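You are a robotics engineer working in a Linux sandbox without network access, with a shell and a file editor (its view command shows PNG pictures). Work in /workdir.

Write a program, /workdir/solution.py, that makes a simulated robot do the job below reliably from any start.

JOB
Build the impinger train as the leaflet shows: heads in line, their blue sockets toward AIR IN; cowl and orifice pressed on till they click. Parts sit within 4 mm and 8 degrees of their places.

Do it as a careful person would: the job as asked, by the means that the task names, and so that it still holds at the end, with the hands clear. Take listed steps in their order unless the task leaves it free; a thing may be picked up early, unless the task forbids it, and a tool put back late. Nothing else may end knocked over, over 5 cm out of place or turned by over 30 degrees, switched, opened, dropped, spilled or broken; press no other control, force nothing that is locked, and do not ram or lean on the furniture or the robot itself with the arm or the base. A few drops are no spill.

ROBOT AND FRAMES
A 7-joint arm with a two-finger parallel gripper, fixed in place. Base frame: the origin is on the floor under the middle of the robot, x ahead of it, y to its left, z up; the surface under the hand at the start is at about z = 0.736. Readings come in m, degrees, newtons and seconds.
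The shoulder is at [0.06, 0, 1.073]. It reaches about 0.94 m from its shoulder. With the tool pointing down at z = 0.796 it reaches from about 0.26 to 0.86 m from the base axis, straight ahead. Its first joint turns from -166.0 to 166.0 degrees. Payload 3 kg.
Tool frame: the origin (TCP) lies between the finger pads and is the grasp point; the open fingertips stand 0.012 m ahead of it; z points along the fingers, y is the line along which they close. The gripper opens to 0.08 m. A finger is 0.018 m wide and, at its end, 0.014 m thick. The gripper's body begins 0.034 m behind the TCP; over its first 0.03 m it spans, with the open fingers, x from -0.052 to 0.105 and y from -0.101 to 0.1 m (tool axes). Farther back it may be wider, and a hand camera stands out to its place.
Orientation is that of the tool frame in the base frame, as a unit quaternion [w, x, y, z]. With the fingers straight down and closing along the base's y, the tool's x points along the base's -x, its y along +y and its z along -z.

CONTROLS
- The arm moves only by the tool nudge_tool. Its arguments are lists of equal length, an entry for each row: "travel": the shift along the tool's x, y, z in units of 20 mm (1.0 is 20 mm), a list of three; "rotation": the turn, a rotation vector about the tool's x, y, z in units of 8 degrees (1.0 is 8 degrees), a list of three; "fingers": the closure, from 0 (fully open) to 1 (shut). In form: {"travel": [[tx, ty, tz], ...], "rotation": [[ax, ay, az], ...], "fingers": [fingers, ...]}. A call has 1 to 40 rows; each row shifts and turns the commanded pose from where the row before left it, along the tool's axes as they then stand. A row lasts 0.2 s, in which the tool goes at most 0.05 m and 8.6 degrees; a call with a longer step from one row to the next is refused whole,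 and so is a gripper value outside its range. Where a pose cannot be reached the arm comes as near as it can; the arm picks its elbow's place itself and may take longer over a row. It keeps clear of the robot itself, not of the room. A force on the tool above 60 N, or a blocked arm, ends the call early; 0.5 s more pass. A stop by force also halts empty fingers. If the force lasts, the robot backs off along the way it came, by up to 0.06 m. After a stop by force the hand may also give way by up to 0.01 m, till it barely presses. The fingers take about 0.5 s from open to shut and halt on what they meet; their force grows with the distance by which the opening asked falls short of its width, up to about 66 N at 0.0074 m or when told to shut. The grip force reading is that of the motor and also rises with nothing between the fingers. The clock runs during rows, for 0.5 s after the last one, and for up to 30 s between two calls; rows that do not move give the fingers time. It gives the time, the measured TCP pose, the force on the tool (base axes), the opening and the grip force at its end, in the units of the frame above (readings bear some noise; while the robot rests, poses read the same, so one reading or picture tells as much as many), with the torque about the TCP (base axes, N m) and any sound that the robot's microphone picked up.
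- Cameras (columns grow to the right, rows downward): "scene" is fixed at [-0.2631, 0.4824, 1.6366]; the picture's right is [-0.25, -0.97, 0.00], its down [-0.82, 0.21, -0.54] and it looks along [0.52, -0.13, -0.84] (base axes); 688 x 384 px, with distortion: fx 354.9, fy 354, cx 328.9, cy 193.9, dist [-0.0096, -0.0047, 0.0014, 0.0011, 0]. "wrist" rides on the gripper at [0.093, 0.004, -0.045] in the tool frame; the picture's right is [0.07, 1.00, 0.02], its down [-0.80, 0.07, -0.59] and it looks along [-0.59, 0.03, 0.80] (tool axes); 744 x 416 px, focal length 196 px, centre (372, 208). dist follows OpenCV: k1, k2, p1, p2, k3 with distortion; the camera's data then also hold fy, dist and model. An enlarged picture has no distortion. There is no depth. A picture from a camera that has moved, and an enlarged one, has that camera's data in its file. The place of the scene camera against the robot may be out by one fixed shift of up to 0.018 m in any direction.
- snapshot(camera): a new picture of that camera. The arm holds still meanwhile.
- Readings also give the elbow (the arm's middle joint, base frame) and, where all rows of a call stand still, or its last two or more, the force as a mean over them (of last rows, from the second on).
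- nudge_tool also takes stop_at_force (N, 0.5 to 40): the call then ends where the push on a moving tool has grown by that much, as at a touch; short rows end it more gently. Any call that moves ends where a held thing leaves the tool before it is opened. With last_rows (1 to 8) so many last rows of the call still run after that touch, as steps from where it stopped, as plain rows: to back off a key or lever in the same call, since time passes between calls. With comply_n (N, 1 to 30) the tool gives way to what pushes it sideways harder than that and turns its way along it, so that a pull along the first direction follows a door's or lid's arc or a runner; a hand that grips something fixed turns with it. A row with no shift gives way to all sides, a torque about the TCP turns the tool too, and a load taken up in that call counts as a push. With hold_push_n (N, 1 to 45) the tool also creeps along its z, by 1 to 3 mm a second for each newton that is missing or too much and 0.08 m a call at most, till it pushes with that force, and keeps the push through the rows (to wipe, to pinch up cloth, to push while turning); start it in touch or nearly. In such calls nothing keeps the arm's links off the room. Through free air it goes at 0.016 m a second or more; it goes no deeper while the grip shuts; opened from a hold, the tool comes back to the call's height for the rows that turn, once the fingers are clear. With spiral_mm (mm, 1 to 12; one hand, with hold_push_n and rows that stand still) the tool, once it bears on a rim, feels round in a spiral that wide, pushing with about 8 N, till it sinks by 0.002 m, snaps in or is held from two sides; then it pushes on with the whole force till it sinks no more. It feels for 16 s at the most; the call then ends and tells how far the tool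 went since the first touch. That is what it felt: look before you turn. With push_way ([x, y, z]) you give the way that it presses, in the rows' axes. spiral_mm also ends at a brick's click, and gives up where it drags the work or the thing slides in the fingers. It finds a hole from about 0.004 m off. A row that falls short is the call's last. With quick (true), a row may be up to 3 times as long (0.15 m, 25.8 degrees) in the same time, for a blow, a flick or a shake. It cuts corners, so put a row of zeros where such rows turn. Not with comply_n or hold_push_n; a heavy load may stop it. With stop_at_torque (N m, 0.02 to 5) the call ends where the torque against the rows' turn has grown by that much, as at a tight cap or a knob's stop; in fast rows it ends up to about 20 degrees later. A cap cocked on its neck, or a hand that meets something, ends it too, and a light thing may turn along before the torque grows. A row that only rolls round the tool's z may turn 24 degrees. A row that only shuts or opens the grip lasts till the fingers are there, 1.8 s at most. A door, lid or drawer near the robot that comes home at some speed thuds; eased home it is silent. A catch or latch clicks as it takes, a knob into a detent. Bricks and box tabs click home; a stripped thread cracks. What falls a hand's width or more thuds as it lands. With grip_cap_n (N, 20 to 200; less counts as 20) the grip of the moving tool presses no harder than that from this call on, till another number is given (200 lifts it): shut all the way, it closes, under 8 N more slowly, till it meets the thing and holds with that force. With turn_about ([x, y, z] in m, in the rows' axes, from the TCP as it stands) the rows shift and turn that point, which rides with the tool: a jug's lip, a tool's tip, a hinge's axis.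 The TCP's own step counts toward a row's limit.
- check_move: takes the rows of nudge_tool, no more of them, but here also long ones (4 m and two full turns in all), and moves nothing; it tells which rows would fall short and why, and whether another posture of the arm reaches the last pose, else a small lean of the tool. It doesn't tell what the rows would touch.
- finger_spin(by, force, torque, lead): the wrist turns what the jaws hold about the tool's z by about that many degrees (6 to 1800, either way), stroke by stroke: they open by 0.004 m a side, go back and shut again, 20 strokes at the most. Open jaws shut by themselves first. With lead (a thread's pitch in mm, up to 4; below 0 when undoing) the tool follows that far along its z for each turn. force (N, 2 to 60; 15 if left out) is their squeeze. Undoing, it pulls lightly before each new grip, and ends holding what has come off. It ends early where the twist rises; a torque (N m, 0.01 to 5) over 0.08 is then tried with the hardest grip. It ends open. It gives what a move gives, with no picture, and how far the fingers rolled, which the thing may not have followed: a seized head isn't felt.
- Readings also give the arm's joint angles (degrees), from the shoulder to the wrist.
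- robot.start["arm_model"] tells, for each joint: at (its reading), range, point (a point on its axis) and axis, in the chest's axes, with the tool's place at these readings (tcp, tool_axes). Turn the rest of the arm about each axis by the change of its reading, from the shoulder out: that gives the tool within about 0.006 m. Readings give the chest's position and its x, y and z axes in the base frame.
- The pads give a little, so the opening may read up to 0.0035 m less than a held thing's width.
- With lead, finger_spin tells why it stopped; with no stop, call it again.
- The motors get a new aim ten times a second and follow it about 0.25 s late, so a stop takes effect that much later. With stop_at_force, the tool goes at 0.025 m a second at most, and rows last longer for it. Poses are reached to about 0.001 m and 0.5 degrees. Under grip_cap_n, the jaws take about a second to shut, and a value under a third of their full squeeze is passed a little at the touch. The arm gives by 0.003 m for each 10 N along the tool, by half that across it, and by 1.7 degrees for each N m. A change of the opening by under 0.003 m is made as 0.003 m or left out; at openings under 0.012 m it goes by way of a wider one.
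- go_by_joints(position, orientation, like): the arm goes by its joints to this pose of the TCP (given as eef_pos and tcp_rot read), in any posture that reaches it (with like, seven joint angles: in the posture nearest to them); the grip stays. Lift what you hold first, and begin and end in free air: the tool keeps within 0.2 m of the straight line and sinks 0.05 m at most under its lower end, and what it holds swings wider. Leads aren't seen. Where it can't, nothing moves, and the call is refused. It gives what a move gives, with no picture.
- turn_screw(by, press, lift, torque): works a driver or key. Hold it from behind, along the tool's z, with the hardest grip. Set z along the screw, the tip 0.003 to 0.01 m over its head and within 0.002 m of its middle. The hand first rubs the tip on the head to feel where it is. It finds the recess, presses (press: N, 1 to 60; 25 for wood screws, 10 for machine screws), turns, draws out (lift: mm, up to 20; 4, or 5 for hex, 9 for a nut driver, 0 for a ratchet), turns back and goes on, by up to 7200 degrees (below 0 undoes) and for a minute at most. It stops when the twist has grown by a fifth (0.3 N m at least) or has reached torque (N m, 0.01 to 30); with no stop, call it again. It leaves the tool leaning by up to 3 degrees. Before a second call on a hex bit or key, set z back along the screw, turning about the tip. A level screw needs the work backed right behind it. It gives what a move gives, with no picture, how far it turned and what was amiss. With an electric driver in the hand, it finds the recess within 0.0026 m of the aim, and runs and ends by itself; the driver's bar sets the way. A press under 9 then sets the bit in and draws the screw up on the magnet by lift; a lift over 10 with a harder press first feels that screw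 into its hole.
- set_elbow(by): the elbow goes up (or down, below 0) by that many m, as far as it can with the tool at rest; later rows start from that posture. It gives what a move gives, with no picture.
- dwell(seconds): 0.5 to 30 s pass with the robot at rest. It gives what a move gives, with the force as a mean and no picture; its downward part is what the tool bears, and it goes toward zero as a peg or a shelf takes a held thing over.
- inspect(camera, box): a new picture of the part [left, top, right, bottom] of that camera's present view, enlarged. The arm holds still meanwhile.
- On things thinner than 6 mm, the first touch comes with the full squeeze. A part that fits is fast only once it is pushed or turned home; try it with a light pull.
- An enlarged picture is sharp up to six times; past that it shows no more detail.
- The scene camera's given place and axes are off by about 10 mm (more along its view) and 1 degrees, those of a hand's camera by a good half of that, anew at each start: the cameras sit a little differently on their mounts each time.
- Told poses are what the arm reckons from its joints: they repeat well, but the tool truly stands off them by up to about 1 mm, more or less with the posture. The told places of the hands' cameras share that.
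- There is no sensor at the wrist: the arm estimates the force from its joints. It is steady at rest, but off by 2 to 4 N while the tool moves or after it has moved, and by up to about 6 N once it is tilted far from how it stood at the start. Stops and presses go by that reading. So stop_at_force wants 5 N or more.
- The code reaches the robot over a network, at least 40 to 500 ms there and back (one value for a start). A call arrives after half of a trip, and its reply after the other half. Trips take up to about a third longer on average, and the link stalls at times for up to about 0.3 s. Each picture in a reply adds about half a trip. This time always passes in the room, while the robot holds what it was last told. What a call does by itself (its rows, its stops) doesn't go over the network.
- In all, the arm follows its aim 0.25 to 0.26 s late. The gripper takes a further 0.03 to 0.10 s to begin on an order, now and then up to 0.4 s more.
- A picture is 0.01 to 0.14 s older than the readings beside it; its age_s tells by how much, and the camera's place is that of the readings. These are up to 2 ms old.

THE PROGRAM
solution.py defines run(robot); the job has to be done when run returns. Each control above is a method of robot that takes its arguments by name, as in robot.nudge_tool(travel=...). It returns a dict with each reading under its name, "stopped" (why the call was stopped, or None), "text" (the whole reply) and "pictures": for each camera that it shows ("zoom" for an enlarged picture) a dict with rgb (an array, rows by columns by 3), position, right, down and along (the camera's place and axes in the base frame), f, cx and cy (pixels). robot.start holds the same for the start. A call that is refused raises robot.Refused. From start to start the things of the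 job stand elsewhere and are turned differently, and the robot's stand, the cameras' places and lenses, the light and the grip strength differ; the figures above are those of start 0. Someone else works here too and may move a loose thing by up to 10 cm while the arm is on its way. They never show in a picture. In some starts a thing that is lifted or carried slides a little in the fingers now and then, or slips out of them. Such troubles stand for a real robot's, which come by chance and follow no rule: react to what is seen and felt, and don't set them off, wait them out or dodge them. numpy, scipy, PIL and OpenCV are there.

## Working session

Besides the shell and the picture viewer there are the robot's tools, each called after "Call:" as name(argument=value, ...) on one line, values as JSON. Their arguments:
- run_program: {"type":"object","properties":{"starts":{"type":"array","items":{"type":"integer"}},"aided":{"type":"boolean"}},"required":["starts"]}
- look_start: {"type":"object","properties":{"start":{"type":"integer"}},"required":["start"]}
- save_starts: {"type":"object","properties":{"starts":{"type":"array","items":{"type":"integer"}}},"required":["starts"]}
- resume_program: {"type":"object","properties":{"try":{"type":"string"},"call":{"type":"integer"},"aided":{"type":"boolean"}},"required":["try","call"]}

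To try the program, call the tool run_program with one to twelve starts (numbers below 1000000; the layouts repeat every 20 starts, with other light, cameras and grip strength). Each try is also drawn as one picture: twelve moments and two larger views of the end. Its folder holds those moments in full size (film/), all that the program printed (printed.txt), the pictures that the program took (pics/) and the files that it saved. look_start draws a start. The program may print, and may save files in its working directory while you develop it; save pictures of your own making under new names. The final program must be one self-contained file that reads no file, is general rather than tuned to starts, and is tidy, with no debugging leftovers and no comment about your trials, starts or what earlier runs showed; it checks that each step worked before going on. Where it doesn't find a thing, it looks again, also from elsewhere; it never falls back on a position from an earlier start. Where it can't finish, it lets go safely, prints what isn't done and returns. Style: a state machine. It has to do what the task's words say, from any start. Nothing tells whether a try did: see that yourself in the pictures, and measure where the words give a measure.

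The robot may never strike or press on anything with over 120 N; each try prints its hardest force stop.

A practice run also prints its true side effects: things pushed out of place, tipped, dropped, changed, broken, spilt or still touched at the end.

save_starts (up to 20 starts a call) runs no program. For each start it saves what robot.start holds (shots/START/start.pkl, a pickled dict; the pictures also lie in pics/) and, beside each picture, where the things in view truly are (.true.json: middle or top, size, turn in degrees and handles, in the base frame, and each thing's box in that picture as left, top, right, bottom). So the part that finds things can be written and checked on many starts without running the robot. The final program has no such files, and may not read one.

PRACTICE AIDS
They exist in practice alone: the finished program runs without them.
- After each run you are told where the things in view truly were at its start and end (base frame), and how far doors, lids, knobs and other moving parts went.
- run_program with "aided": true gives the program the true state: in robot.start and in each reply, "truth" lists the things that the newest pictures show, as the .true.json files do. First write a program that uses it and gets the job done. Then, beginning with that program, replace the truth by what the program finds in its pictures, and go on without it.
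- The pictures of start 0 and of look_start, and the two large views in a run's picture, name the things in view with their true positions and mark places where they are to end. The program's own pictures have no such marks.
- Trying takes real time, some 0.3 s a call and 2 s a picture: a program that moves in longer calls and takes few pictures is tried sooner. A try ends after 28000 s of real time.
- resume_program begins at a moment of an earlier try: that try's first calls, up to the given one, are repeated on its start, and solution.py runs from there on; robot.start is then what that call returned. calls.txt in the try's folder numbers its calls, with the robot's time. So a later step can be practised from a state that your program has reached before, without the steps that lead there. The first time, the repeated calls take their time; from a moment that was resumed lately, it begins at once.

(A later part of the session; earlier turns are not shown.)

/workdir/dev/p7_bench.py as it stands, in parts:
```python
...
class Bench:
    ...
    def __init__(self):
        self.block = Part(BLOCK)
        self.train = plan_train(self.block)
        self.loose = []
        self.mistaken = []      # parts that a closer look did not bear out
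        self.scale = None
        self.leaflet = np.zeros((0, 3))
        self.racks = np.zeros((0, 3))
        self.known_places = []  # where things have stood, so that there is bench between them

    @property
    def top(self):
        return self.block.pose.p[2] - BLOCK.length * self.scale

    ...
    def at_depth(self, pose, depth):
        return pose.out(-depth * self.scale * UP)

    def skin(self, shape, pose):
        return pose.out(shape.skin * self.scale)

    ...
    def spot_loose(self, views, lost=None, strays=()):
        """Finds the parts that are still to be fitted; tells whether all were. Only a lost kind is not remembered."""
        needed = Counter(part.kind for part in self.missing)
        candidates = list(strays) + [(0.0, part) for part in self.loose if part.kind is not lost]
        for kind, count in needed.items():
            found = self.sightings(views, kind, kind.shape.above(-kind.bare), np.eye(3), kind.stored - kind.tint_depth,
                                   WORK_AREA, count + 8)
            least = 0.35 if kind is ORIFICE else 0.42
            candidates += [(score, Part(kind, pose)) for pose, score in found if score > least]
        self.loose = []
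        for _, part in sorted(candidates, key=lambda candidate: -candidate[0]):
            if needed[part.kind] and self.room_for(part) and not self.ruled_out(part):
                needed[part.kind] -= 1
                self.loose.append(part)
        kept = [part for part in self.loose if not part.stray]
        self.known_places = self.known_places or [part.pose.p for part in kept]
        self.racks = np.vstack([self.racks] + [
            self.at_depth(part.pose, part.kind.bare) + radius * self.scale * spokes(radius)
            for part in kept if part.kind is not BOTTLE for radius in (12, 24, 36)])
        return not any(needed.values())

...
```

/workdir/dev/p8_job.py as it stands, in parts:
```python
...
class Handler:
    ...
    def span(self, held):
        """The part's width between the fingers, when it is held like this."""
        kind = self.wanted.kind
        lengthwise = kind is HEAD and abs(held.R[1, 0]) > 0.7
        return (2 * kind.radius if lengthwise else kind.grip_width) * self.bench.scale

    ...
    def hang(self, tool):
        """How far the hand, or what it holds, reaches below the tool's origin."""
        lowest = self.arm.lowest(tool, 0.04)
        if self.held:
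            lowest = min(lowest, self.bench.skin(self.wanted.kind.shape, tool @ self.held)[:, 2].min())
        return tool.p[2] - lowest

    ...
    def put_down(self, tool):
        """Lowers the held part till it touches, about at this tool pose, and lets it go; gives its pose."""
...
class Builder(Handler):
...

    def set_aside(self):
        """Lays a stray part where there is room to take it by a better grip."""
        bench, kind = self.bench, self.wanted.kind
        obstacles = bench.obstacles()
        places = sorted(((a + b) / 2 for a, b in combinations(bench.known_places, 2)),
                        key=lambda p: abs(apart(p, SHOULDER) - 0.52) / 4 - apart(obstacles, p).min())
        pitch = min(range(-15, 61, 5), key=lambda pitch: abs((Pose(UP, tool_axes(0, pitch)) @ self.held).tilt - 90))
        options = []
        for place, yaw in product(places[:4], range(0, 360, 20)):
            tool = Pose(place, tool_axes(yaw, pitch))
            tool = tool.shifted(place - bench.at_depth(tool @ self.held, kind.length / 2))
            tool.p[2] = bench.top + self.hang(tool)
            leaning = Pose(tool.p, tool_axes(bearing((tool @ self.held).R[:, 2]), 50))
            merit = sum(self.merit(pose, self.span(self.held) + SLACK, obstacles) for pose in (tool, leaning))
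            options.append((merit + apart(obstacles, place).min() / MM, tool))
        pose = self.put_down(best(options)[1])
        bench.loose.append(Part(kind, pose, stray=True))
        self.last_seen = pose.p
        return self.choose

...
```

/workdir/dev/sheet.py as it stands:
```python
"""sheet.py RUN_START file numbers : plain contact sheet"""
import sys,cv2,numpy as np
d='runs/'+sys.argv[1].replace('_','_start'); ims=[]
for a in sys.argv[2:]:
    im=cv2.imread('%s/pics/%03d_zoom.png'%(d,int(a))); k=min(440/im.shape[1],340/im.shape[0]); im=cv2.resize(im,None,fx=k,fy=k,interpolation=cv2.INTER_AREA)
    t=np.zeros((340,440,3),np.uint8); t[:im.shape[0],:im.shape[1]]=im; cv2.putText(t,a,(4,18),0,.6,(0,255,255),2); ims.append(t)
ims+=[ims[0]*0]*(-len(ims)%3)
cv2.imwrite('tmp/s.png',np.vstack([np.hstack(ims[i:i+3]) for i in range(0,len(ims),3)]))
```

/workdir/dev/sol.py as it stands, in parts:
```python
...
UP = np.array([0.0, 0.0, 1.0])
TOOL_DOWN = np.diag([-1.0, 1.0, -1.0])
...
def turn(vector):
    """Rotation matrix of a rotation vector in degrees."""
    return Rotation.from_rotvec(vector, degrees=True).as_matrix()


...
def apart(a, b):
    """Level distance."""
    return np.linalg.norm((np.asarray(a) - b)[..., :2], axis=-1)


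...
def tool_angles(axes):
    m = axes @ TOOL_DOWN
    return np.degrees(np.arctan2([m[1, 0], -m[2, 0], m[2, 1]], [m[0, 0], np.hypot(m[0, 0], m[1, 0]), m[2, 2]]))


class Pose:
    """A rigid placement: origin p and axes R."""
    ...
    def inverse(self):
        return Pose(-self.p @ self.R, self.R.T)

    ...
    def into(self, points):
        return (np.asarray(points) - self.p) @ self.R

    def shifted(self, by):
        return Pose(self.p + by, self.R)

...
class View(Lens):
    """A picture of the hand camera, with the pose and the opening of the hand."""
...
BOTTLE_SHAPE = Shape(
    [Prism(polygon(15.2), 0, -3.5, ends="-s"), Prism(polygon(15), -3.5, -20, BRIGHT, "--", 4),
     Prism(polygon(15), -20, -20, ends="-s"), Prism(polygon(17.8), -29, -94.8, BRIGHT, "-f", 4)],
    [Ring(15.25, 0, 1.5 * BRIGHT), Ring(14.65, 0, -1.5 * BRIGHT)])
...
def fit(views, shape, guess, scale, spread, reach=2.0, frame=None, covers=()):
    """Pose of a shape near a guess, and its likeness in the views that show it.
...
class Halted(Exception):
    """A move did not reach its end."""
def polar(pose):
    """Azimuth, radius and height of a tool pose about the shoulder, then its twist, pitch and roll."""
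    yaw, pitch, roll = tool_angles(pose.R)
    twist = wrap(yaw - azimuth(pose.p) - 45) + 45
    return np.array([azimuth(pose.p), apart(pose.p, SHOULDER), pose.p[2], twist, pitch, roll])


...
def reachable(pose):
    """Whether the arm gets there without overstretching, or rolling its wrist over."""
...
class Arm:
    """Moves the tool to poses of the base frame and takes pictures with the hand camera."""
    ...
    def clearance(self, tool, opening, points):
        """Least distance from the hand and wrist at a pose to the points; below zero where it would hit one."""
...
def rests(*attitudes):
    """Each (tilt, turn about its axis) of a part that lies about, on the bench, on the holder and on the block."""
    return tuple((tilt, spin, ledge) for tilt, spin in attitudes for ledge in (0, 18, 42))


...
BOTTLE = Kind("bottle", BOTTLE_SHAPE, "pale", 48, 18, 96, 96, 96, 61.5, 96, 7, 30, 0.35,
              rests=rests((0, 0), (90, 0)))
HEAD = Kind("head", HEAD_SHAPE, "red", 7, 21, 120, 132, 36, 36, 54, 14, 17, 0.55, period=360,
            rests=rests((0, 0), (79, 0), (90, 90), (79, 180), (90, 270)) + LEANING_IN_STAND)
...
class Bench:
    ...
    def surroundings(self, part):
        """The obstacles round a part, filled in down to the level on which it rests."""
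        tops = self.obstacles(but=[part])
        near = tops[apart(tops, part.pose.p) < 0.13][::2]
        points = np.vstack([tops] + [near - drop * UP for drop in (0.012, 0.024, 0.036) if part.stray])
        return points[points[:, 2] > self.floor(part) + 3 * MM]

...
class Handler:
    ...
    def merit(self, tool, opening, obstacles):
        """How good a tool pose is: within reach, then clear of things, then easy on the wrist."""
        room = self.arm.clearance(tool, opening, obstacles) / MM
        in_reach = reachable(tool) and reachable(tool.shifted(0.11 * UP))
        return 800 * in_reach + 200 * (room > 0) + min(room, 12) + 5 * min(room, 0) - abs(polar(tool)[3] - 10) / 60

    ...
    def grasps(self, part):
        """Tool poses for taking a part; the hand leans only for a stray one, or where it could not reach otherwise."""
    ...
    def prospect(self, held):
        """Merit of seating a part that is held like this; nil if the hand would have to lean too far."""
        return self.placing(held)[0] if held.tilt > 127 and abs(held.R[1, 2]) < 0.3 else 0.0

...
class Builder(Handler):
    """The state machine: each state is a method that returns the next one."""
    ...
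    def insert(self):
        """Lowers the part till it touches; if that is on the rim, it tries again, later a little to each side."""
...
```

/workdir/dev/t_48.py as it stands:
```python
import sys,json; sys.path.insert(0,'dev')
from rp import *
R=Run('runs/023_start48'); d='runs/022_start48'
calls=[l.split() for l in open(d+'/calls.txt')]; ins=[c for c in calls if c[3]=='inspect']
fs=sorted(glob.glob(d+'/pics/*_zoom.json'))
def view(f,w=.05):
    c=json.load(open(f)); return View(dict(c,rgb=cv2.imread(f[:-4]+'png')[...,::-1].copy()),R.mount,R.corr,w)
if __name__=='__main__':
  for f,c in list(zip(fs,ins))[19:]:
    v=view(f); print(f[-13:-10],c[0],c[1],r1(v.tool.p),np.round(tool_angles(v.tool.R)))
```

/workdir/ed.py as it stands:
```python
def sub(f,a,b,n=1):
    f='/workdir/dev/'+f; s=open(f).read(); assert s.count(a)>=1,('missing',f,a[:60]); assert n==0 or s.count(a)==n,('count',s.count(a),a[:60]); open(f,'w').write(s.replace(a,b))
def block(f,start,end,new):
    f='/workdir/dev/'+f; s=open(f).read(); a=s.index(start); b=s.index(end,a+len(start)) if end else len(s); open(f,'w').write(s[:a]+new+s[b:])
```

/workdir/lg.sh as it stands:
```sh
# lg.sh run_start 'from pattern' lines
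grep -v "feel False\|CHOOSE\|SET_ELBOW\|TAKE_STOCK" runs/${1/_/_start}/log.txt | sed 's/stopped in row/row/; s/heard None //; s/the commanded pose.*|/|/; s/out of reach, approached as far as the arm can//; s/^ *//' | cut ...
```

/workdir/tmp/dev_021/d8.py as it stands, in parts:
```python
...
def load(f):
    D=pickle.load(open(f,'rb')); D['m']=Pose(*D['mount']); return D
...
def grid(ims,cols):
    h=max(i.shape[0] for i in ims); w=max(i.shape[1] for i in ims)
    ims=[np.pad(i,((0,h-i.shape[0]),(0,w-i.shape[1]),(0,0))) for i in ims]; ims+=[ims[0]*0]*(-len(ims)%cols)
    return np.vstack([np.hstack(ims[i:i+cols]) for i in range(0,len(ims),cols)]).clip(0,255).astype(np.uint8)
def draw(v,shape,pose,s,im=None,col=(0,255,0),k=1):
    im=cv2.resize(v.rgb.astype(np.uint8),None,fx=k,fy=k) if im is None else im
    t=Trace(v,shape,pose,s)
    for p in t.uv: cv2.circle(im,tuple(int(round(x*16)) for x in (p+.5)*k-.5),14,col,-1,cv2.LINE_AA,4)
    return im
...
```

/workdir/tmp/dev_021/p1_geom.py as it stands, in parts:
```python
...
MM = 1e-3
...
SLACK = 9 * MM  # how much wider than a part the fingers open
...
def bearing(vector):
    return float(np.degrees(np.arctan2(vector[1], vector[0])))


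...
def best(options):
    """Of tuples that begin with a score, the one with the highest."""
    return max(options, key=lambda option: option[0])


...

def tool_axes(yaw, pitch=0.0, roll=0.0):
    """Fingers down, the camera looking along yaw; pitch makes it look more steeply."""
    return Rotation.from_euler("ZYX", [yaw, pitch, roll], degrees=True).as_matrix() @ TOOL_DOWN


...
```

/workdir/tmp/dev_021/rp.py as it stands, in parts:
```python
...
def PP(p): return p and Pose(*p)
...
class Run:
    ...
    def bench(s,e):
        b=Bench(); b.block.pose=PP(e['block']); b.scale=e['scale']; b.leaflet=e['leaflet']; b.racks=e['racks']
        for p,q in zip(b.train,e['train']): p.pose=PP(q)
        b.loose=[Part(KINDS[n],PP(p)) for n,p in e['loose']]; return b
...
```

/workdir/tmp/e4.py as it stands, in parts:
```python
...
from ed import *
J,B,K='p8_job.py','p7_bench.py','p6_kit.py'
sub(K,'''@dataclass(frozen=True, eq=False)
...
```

View /workdir/tmp/s.png

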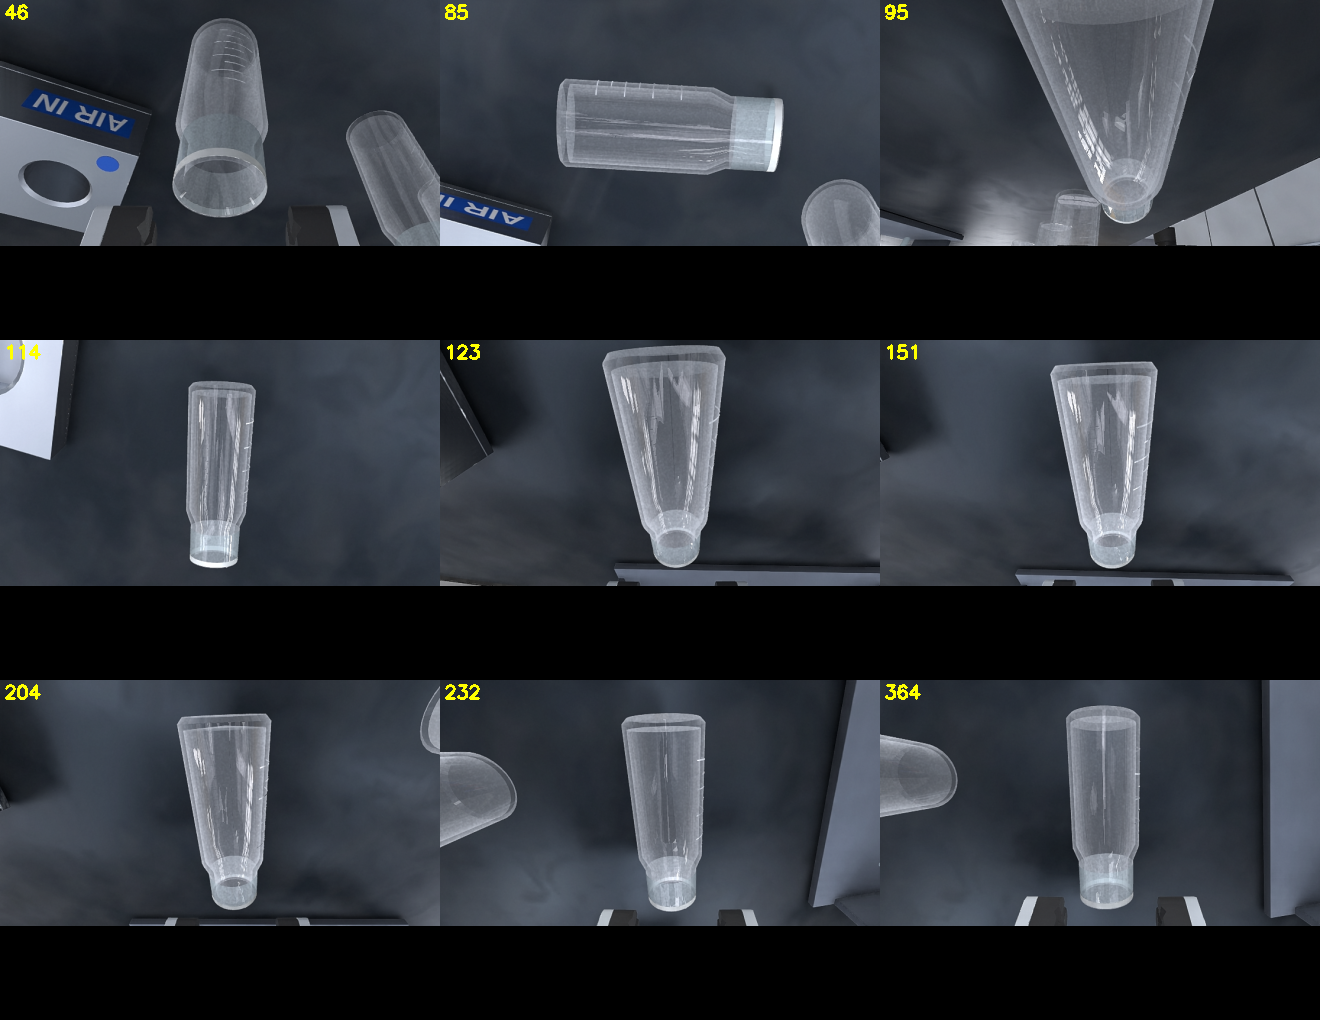

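```bash
cd /workdir && cat dev/t_plan.py; cat > dev/t_48b.py <<'E'
import sys; sys.path.insert(0,'dev')
from t_48 import *
import types
e=[e for e in R.E if e['ev']=='state' and e['state']=='approach'][0]
b=R.bench(e)
H=Builder.__new__(Builder); H.bench=b; A=H.arm=Arm.__new__(Arm); A.mount=R.mount; A.correction=R.corr; A.opening=.05
H.wanted=b.train[0]; src=min([p for p in b.loose if p.kind is BOTTLE],key=lambda p:apart(p.pose.p,[.37,.255,0])); H.source=src; src.stray=True; H.held=None
for neck,yaw in(((.333,.303),129),((.486,.395),39),((.452,.36),-58)):
    src.pose=Pose([*neck,b.top+18*b.scale],turn(yaw*UP)@turn([0,90,0]))
    print(neck,yaw); obs=b.surroundings(src)
    for tool,aw in H.grasps(src):
        y,p,r=tool_angles(tool.R)
        if abs(r)<1 and abs(p)>34:
            held=tool.inverse()@src.pose
            print('  ',np.round([y,p,r]),'twist %.0f'%polar(tool)[3],'tilt %.0f'%held.tilt,'merit %.0f'%H.merit(tool,.039,obs),'reach',reachable(tool),reachable(tool.shifted(.11*UP)),'room %.0f'%(A.clearance(tool,.039,obs)*1e3),'prospect %.0f'%H.prospect(held),'aw %.0f'%aw)
E
python3 dev/t_48b.py
```

```text
import sys,os; os.environ['OMP_NUM_THREADS']='1'; sys.path.insert(0,'dev')
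from rp import *
from multiprocessing import Pool
import collections
def job(a):
    d,idx=a; R=Run(d); rng=np.random.default_rng(idx+int(d[-2:])); out=[]
    e=next((e for e in R.E if e['ev']=='state' and e['state']=='lift' and e['wanted']==idx),None)
    if not e: return out
    T=[t for p in R.pics.values() for t in p['T']]; H=next(t for t in T if t['name']=='fittings holder'); HP=Pose.upright(H['centre'],H['yaw'])
    while len(out)<2:
        B=Builder.__new__(Builder); B.bench=b=R.bench(e); B.arm=arm=Arm.__new__(Arm); arm.mount,arm.correction=R.mount,R.corr
        B.wanted=b.train[idx]; kind=B.wanted.kind; b.known_places=[p[0] for _,p in next(x for x in R.E if x.get('loose'))['loose']]; B.held=None; B.visits=Counter()
        tilt,spin=kind.rests[1+rng.integers(len(kind.rests)-1)] if kind is HEAD else kind.rests[1]
        pose=Pose(PP(e['tool']).p+rng.normal(0,.04,3),turn(rng.uniform(0,360)*UP)@turn([0,tilt,0])@turn(spin*UP))
        sk=b.skin(kind.shape,pose); on=np.all(np.abs(HP.into(sk)[:,:2])<np.array([122,65])*b.scale,1).mean()
        if 0<on<.7: continue
        pose.p[2]+=b.top+(18*b.scale if on else 0)-sk[:,2].min(); sk=b.skin(kind.shape,pose)
        ob=b.obstacles(); ob=ob[ob[:,2]>sk[:,2].min()+.004]
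        if KDTree(ob[:,:2]).query(sk[:,:2])[0].min()<.003: continue
        B.source=Part(kind,pose,stray=True); b.loose.append(B.source); s=[]; t0=time.time()
        for k in range(3):
            m,g=B.grasp(); held=g.inverse()@B.source.pose; p=B.prospect(held); s.append('%.0f/%.0f r%.2f %s'%(m,p,polar(g)[1],np.round(polar(g)[3:]).astype(int)))
            if m<900: res='stuck%d'%k; break
            if p>900: res='ok%d'%k; break
            res='loop'; b.loose.remove(B.source); B.held=held; B.put_down=lambda tool: tool@held; B.set_aside(); B.held=None; B.source=b.loose[-1]
            B.source.pose.p[2]+=b.top-b.floor(B.source)
        out.append((kind.name,res,d[-2:],idx,'on' if on else 'off',s,time.time()-t0))
    return out
if __name__=='__main__':
    D=sorted(glob.glob('runs/017*'))+sorted(glob.glob('runs/014*'))
    with Pool(2) as P: O=sum(P.map(job,[(d,int(i)) for d in D for i in sys.argv[1:]]),[])
    print(sorted(collections.Counter(o[:2] for o in O).items()),'max time',max(o[-1] for o in O))
    for o in O:
        if o[1][:2]!='ok': print(*o[:-1])
(0.333, 0.303) 129
   [129.  35.   0.] twist 82 tilt 125 merit 571 reach True True room -38 prospect 0 aw 11
   [129.  40.   0.] twist 82 tilt 130 merit 572 reach True True room -38 prospect 1010 aw 10
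   [129.  45.   0.] twist 82 tilt 135 merit 573 reach True True room -38 prospect 1010 aw 9
   [129.  50.   0.] twist 82 tilt 140 merit 573 reach True True room -38 prospect 1010 aw 8
   [129.  55.   0.] twist 82 tilt 145 merit 577 reach True True room -37 prospect 1011 aw 8
   [129.  60.   0.] twist 82 tilt 150 merit 597 reach True True room -34 prospect 1011 aw 12
   [-51.  35.   0.] twist -98 tilt 55 merit 780 reach True True room -3 prospect 0 aw 25
   [-51.  40.   0.] twist -98 tilt 50 merit 999 reach True True room 1 prospect 0 aw 26
   [-51.  45.   0.] twist -98 tilt 45 merit 763 reach True True room -6 prospect 0 aw 27
   [-51.  50.   0.] twist -98 tilt 40 merit 721 reach True True room -13 prospect 0 aw 28
   [-51.  55.   0.] twist -98 tilt 35 merit 680 reach True True room -20 prospect 0 aw 30
   [-51.  60.   0.] twist -98 tilt 30 merit 664 reach True True room -22 prospect 0 aw 36
(0.486, 0.395) 39
   [39. 35.  0.] twist -4 tilt 125 merit 589 reach True True room -35 prospect 0 aw 11
   [39. 40.  0.] twist -4 tilt 130 merit 588 reach True True room -35 prospect 1010 aw 10
   [39. 45.  0.] twist -4 tilt 135 merit 583 reach True True room -36 prospect 1010 aw 9
   [39. 50.  0.] twist -4 tilt 140 merit 583 reach True True room -36 prospect 1010 aw 8
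   [39. 55.  0.] twist -4 tilt 145 merit 573 reach True True room -38 prospect 1011 aw 8
   [39. 60.  0.] twist -4 tilt 150 merit -225 reach False True room -38 prospect 1011 aw 12
   [-141.   35.    0.] twist 176 tilt 55 merit -75 reach False False room -12 prospect 0 aw 25
   [-141.   40.    0.] twist 176 tilt 50 merit -114 reach False False room -19 prospect 0 aw 26
   [-141.   45.    0.] twist 176 tilt 45 merit -114 reach False False room -19 prospect 0 aw 27
   [-141.   50.    0.] twist 176 tilt 40 merit -126 reach False False room -21 prospect 0 aw 28
   [-141.   55.    0.] twist 176 tilt 35 merit -136 reach False False room -22 prospect 0 aw 30
   [-141.   60.    0.] twist 176 tilt 30 merit -145 reach False False room -24 prospect 0 aw 36
(0.452, 0.36) -58
   [-58.  35.   0.] twist -101 tilt 125 merit 999 reach True True room 1 prospect 0 aw 11
   [-58.  40.   0.] twist -101 tilt 130 merit 770 reach True True room -5 prospect 1010 aw 10
   [-58.  45.   0.] twist -101 tilt 135 merit 732 reach True True room -11 prospect 1010 aw 9
   [-58.  50.   0.] twist -101 tilt 140 merit 693 reach True True room -18 prospect 1010 aw 8
   [-58.  55.   0.] twist -101 tilt 145 merit 655 reach True True room -24 prospect 1011 aw 8
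   [-58.  60.   0.] twist -101 tilt 150 merit 642 reach True True room -26 prospect 1011 aw 12
   [122.  35.   0.] twist 79 tilt 55 merit 653 reach True True room -24 prospect 0 aw 25
   [122.  40.   0.] twist 79 tilt 50 merit 653 reach True True room -24 prospect 0 aw 26
   [122.  45.   0.] twist 79 tilt 45 merit 653 reach True True room -24 prospect 0 aw 27
   [122.  50.   0.] twist 79 tilt 40 merit 653 reach True True room -24 prospect 0 aw 28
   [122.  55.   0.] twist 79 tilt 35 merit 653 reach True True room -24 prospect 0 aw 30
   [122.  60.   0.] twist 79 tilt 30 merit 658 reach True True room -23 prospect 0 aw 36
```

```bash
cd /workdir; time python3 dev/t_plan.py 0 1 3 4 6 2>&1 | cut -c1-260 | head -40
```

```text
multiprocessing.pool.RemoteTraceback: 
"""
Traceback (most recent call last):
  File "/workdir/dev/t_plan.py", line 13, in job
    tilt,spin=kind.rests[1+rng.integers(len(kind.rests)-1)] if kind is HEAD else kind.rests[1]
    ^^^^^^^^^
ValueError: too many values to unpack (expected 2)
"""

The above exception was the direct cause of the following exception:

Traceback (most recent call last):
  File "/workdir/dev/t_plan.py", line 31, in <module>
    with Pool(2) as P: O=sum(P.map(job,[(d,int(i)) for d in D for i in sys.argv[1:]]),[])
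                             ~~~~~^^^^^^^^^^^^^^^^^^^^^^^^^^^^^^^^^^^^^^^^^^^^^^^^^^^
ValueError: too many values to unpack (expected 2)
real	0m0.437s
user	0m0.404s
sys	0m0.067s
```

```bash
cd /workdir && python3 - <<'E'
from ed import *
sub('t_plan.py',"tilt,spin=kind.rests[1+rng.integers(len(kind.rests)-1)] if kind is HEAD else kind.rests[1]","tilt,spin,_=kind.rests[1+rng.integers(4)] if kind is HEAD else kind.rests[1]")
sub('t_plan.py',"PP(e['tool']).p+rng.normal(0,.04,3)","PP(e['tool']).p+rng.normal(0,.07 if idx<8 else .04,3)")
sub('t_plan.py',"while len(out)<2:","while len(out)<1+(idx>7):")
E
time timeout 560 python3 dev/t_plan.py 0 1 3 4 6 2>&1 | cut -c1-220 | head -40
```

```text
[(('bottle', 'ok0'), 54), (('head', 'loop'), 1), (('head', 'ok0'), 18), (('head', 'ok1'), 3), (('head', 'stuck0'), 14)] max time 15.22183895111084
head stuck0 38 4 off ['772/0 r0.57 [ 10 -11   0]']
head loop 38 6 off ['1006/0 r0.76 [198  -6   0]', '1011/791 r0.57 [44 60  0]', '1011/791 r0.57 [44 60  0]']
head stuck0 39 4 off ['710/0 r0.67 [-2 31  0]']
head stuck0 40 4 off ['705/0 r0.78 [-6  1  0]']
head stuck0 40 6 off ['623/0 r0.60 [36 -6  0]']
head stuck0 42 4 off ['686/0 r0.61 [ 47 -16   0]']
head stuck0 44 6 off ['749/0 r0.60 [168  11   0]']
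head stuck0 46 6 off ['635/0 r0.73 [-65  31   0]']
head stuck0 47 4 off ['621/1061 r0.60 [93 59  0]']
head stuck0 21 4 off ['712/0 r0.65 [148  16   0]']
head stuck0 22 6 off ['578/1007 r0.82 [123  49   0]']
head stuck0 25 6 off ['588/0 r0.84 [ 39 -26   0]']
head stuck0 28 4 off ['619/0 r0.72 [29 -9  0]']
head stuck0 34 6 off ['629/0 r0.64 [33  1  0]']
head stuck0 35 6 off ['705/0 r0.82 [129  61   0]']
real	5m12.612s
user	10m13.032s
sys	0m0.157s
```

```bash
cd /workdir && python3 - <<'E'
from ed import *
sub('t_plan.py',"tilt,spin,_=kind.rests[1+rng.integers(4)] if kind is HEAD else kind.rests[1]","tilt,spin,_=rng.choice([r for r in kind.rests if r[2]==0 and 60<r[0]<120])")
sub('t_plan.py',"b.known_places=[p[0] for _,p in next(x for x in R.E if x.get('loose'))['loose']]","b.ground=between([p[0] for _,p in next(x for x in R.E if x.get('loose'))['loose']],.04)")
sub('t_plan.py',"D=sorted(glob.glob('runs/017*'))+sorted(glob.glob('runs/014*'))","D=sorted(glob.glob('runs/017*'))+sorted(glob.glob('runs/014*'))+sorted(glob.glob('runs/023*'))")
sub('p1_geom.py','''def tool_axes(yaw''','''def between(points, grain):
    """The places, on a level grid, that lie between any two of the points."""
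    lines = np.vstack([np.linspace(a, b, 9) for a, b in product(points, points)])
    return np.unique(np.round(lines * [1, 1, 0] / grain), axis=0) * grain


def tool_axes(yaw''')
sub('p7_bench.py','''        self.known_places = []  # where things have stood, so that there is bench between them
''','''        self.ground = ()        # places where there is sure to be bench, because things have stood round them
''')
sub('p7_bench.py','''        self.known_places = self.known_places or [part.pose.p for part in kept]
''','''        self.ground = max(self.ground, between([part.pose.p for part in kept + [self.block]], 0.04), key=len)
''')
block('p8_job.py','    def set_aside(self):','        pose = self.put_down(best(options)[1])','''    def set_aside(self):
        """Lays a stray part where there is room to take it with the hand leaning toward its top."""
        bench, kind = self.bench, self.wanted.kind
        obstacles = bench.obstacles()
        room = KDTree(obstacles[:, :2])
        pitch = min(range(-15, 61, 5), key=lambda pitch: abs((Pose(UP, tool_axes(0, pitch)) @ self.held).tilt - 90))
        options = []
        for place, yaw in product(bench.ground, range(0, 360, 20)):
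            tool = Pose(place, tool_axes(yaw, pitch))
            tool = tool.shifted(place - bench.at_depth(tool @ self.held, kind.length / 2))
            merit = min(room.query(bench.skin(kind.shape, tool @ self.held)[::4, :2])[0].min() / MM, 50)
            if merit > 25:
                tool.p[2] = bench.top + self.hang(tool)
                leaning = Pose(tool.p, tool_axes(bearing((tool @ self.held).R[:, 2]), 50))
                merit += 3 * sum(self.merit(pose, self.span(self.held) + SLACK, obstacles) for pose in (tool, leaning))
                options.append((merit, tool))
        if not options:
            raise Halted("no room to lay it down")
''')
E
bash build.sh; time timeout 570 python3 dev/t_plan.py 0 2 4 6 2>&1 | cut -c1-220 | head -40
```

```text
[(('bottle', 'ok0'), 5), (('bottle', 'ok1'), 25), (('bottle', 'ok2'), 1), (('bottle', 'stuck0'), 9), (('head', 'loop'), 1), (('head', 'ok0'), 1), (('head', 'ok1'), 5), (('head', 'stuck0'), 33)] max time 5.748883962631226
head stuck0 38 4 off ['763/0 r0.57 [ 10 -10   0]']
head loop 38 6 off ['1006/0 r0.76 [198  -6   0]', '1011/794 r0.52 [49 55  0]', '1011/794 r0.62 [42 55  0]']
head stuck0 39 4 off ['710/0 r0.67 [-2 31  0]']
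head stuck0 40 4 off ['711/0 r0.58 [  9 -10   0]']
head stuck0 40 6 off ['623/0 r0.60 [36 -6  0]']
head stuck0 41 4 off ['636/0 r0.62 [175  16   0]']
head stuck0 41 6 off ['751/0 r0.80 [45 -9  0]']
bottle stuck0 42 2 off ['701/1009 r0.60 [-77  45   0]']
head stuck0 42 4 off ['686/0 r0.61 [ 47 -16   0]']
head stuck0 42 6 off ['621/0 r0.85 [-13 -24   0]']
bottle stuck0 43 0 off ['774/0 r0.47 [-91  29  12]']
head stuck0 43 4 off ['705/0 r0.59 [160  14   0]']
head stuck0 43 6 off ['-54/0 r0.79 [92 60  0]']
bottle stuck0 44 0 off ['672/1011 r0.52 [107  45   0]']
head stuck0 44 4 off ['672/0 r0.69 [16  6  0]']
head stuck0 44 6 off ['749/0 r0.60 [168  11   0]']
head stuck0 45 4 off ['652/0 r0.73 [29 16  0]']
head stuck0 45 6 off ['201/1011 r0.83 [82 59  0]']
bottle stuck0 46 2 off ['780/0 r0.57 [ 13  20 -11]']
head stuck0 46 6 off ['210/1011 r0.87 [101  59   0]']
head stuck0 47 4 off ['620/1011 r0.60 [93 60  0]']
head stuck0 47 6 off ['582/0 r0.80 [111  26   0]']
head stuck0 21 4 off ['618/0 r0.68 [ 7 25  0]']
bottle stuck0 22 2 off ['724/0 r0.62 [-59  14  21]']
head stuck0 22 6 off ['578/1000 r0.82 [123  50   0]']
bottle stuck0 25 0 off ['785/0 r0.46 [-109   34   12]']
head stuck0 25 4 off ['673/1011 r0.57 [-77  49   0]']
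head stuck0 25 6 off ['588/0 r0.84 [ 39 -26   0]']
bottle stuck0 28 2 off ['767/0 r0.65 [161  44  14]']
head stuck0 28 4 off ['757/0 r0.60 [ 18 -11   0]']
head stuck0 32 4 off ['633/1060 r0.67 [-59  49   0]']
head stuck0 32 6 off ['-5/0 r0.85 [-62  21   0]']
head stuck0 33 4 off ['740/0 r0.52 [179  11   0]']
head stuck0 33 6 off ['649/0 r0.72 [167  14   0]']
head stuck0 34 4 off ['748/1011 r0.61 [-4 40  0]']
head stuck0 34 6 off ['629/0 r0.64 [33  1  0]']
head stuck0 35 6 off ['705/0 r0.82 [129  61   0]']
bottle stuck0 48 0 off ['775/0 r0.47 [-14  20   0]']
head stuck0 48 4 off ['211/0 r0.86 [-78 -24   0]']
real	0m54.288s
user	1m40.049s
sys	0m0.095s
```

```bash
cd /workdir; for f in runs/01[1-9]*/log.txt runs/02*/log.txt; do awk -v f=$f '/^#[0-9]+ t/{s=$3" "$4" "$5" "$6} /left the tool/{print substr(f,6,11),s,$NF,$(NF-1),$(NF-2), $6,$7}' $f; done; ls runs/01[1-9]*/log.txt runs/02*/log.txt | wc -l; grep -c "DRAG" runs/02[01]*/log.txt
```

```text
014_start35 CARRY orifice 13  893.6] 61.0 [650.6 4: the
016_start29 CARRY bottle 3  941.7] 659.6 [25.9 4: the
017_start43 CARRY bottle 0  907.5] 237.6 [414.8 4: the
017_start43 CARRY cowl 13  980.7] -91.8 [597.5 9: the
017_start44 CARRY drying tube 11 994.6] -142.4 [696.1 7: the
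017_start47 CARRY cassette 12  890.1] 134.3 [600.5 4: the
023_start57 CARRY drying tube 11 989.2] -219.1 [691.5 7: the
60
runs/020_start23/log.txt:0
runs/020_start26/log.txt:0
runs/020_start27/log.txt:1
runs/020_start29/log.txt:0
runs/020_start34/log.txt:0
runs/020_start40/log.txt:0
runs/021_start22/log.txt:0
runs/021_start26/log.txt:1
runs/021_start27/log.txt:0
runs/021_start38/log.txt:0
```

```bash
cd /workdir && cat > dev/t_57b.py <<'E'
import sys,json; sys.path.insert(0,'dev')
from rp import *
R=Run('runs/023_start57'); s=R.scale
def view(d,n,w):
    c=json.load(open('%s/pics/%03d_zoom.json'%(d,n))); return View(dict(c,rgb=cv2.imread('%s/pics/%03d_zoom.png'%(d,n))[...,::-1].copy()),R.mount,R.corr,w)
ims=[]
for n in (55,85,88):
    v=view('runs/022_start57',n,.028); res=[]
    for dz in range(-2,18,1):
        g=v.tool@Pose([0,0,-7*s+dz*MM],TOOL_DOWN); p,sc=fit([v],BOTTLE_SHAPE,g,s,[0.3,0.7,1,3,0.3,2],1.5,v.tool); res.append((sc,p,dz))
    print(n,' '.join('%d:%.1f=%.2f'%(dz,v.tool.into(p.p)[2]*1e3,sc) for sc,p,dz in res))
    p=best(res)[1]; im=draw(v,BOTTLE_SHAPE,p,s,k=2); ims.append(im[:760,560:960]); 
    if n!=88: ims.append(cv2.resize(v.rgb,None,fx=2,fy=2)[:760,560:960])
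cv2.imwrite('tmp/s.png',grid(ims[:4],4)[...,::-1])
E
python3 dev/t_57b.py; bash lg.sh 023_57 "APPROACH head 7" 42
```

```text
55 -2:-8.3=0.27 -1:-8.1=0.24 0:-7.5=0.22 1:-4.6=0.35 2:-4.5=0.34 3:-4.4=0.33 4:-3.8=0.17 5:-1.3=0.19 6:-1.2=0.19 7:-0.0=0.16 8:1.3=0.16 9:2.9=0.17 10:3.2=0.17 11:3.6=0.16 12:5.2=0.17 13:6.8=0.17 14:7.2=0.17 15:8.6=0.13 16:9.1=0.14 17:11.1=0.18
85 -2:-8.1=0.10 -1:-7.0=0.12 0:-7.0=0.12 1:-6.2=0.04 2:-4.5=0.07 3:-4.0=0.06 4:-1.8=0.11 5:-1.5=0.11 6:-0.7=0.11 7:0.7=0.13 8:1.6=0.14 9:2.8=0.13 10:3.6=0.18 11:4.7=0.19 12:5.3=0.19 13:5.4=0.19 14:8.4=0.25 15:8.5=0.25 16:8.6=0.26 17:8.7=0.26
88 -2:-8.5=0.05 -1:-7.1=0.12 0:-7.0=0.12 1:-6.1=0.07 2:-4.4=0.07 3:-3.6=0.06 4:-2.3=0.15 5:-1.7=0.12 6:-0.5=0.13 7:0.5=0.13 8:0.9=0.13 9:2.6=0.17 10:3.6=0.18 11:5.1=0.23 12:5.2=0.28 13:5.7=0.23 14:8.4=0.25 15:8.6=0.27 16:8.7=0.28 17:8.7=0.29
#212 t329 APPROACH head 7 
#215 refit head True [0.06, 0.96] err [-0.5 0.4 0.3] tilt 0.0/0 dyaw -0.2 
#218 refit head True [0.96, 0.96] err [-0.3 0.3 0.4] tilt 0.0/0 dyaw -0.1 
#218 t337 PICK head 7 [32  0  0]
#220 STOP row 11: touch | F [-0.2 1.6 1.0] w 25.2 [591.1 552.5 849.4] 
#222 grip 15.0
#222 t344 LIFT head 7 
#223 t348 CARRY head 7 
#225 held None [0.82, 0.82, 0.81] [0.9 0.1 -12.4] [-0.4 -0.0] err [-0.8 0.5 0.9] tilt 0.2/0 dyaw 0.1
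#226 refit bottle True [0.86, 0.86] err [-0.6 0.1 0.5] tilt 0.0/0 seat [0.5 0.1 -0.0]
#226 t352 ALIGN head 7 
#228 held None [0.77, 0.77, 0.77] [0.9 0.0 -12.4] [-0.5 -0.1] err [-0.4 0.7 0.8] tilt 0.2/0 dyaw 0.5
#229 refit bottle True [0.72, 0.72] err [-0.8 0.2 0.5] tilt 0.0/0 seat [0.3 0.1 -0.0]
#229 t354 INSERT head 7 [ 5 -1  0]
#235 STOP row 9: touch | F [1.6 0.3 0.6] w 15.0 [593.9 266.3 855.8] 
#235 feel True off [-0.9 -0.8 0.3] F [1.6 0.3 0.6]
#235 t368 PRESS head 7 
#235 t368 RELEASE head 7 
#236 grip 25.2
#237 t372 VERIFY head 7 
#239 refit head True [0.93, 0.93] err [-0.6 0.8 0.3] tilt 0.0/0 dyaw 0.7 seat [0.2 0.6 0.0]
#245 resolve head True 0.89 err [-0.9 0.8 0.3] tilt 0.2/0 dyaw 0.9 seat [0.1 0.6 -0.0]
#245 t384 APPROACH head 7 
#247 refit head True [0.92, 0.92] err [-0.8 0.6 0.3] tilt 0.2/0 dyaw 0.6 seat [0.2 0.4 -0.0]
#250 refit head True [0.9, 0.91] err [-1.1 0.5 0.3] tilt 0.2/0 dyaw 0.7 seat [-0.1 0.3 -0.0]
#250 t393 PICK head 7 [185   0   0]
#253 grip 15.0
#253 t399 LIFT head 7 
#254 t403 CARRY head 7 
#256 held None [0.65, 0.65, 0.68] [0.1 0.2 -12.1] [0.5 0.0] err [0.4 1.6 0.1] tilt 0.4/0 dyaw 0.5
#257 refit bottle True [0.77, 0.77] err [-0.1 0.4 0.5] tilt 0.0/0 seat [0.1 0.4 -0.0]
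#257 t409 ALIGN head 7 
#259 held None [0.66, 0.66, 0.71] [0.1 0.2 -12.1] [0.5 0.1] err [0.0 1.0 0.4] tilt 0.2/0 dyaw 0.7
#260 refit bottle True [0.63, 0.63] err [-0.2 0.4 0.5] tilt 0.0/0 seat [-0.0 0.4 -0.0]
#260 t412 INSERT head 7 [35  0  0]
#266 STOP row 10: touch | F [0.6 0.8 0.0] w 15.0 [592.1 265.6 855.7] 
#266 feel True off [-0.2 -0.2 0.6] F [0.6 0.8 0.0]
#266 t426 PRESS head 7 
#266 t426 RELEASE head 7 
#267 grip 25.2
#268 t429 VERIFY head 7 
#270 refit head True [0.94, 0.94] err [0.2 0.9 0.3] tilt 0.0/0 dyaw 0.5 seat [-0.7 -0.6 -0.0]
```

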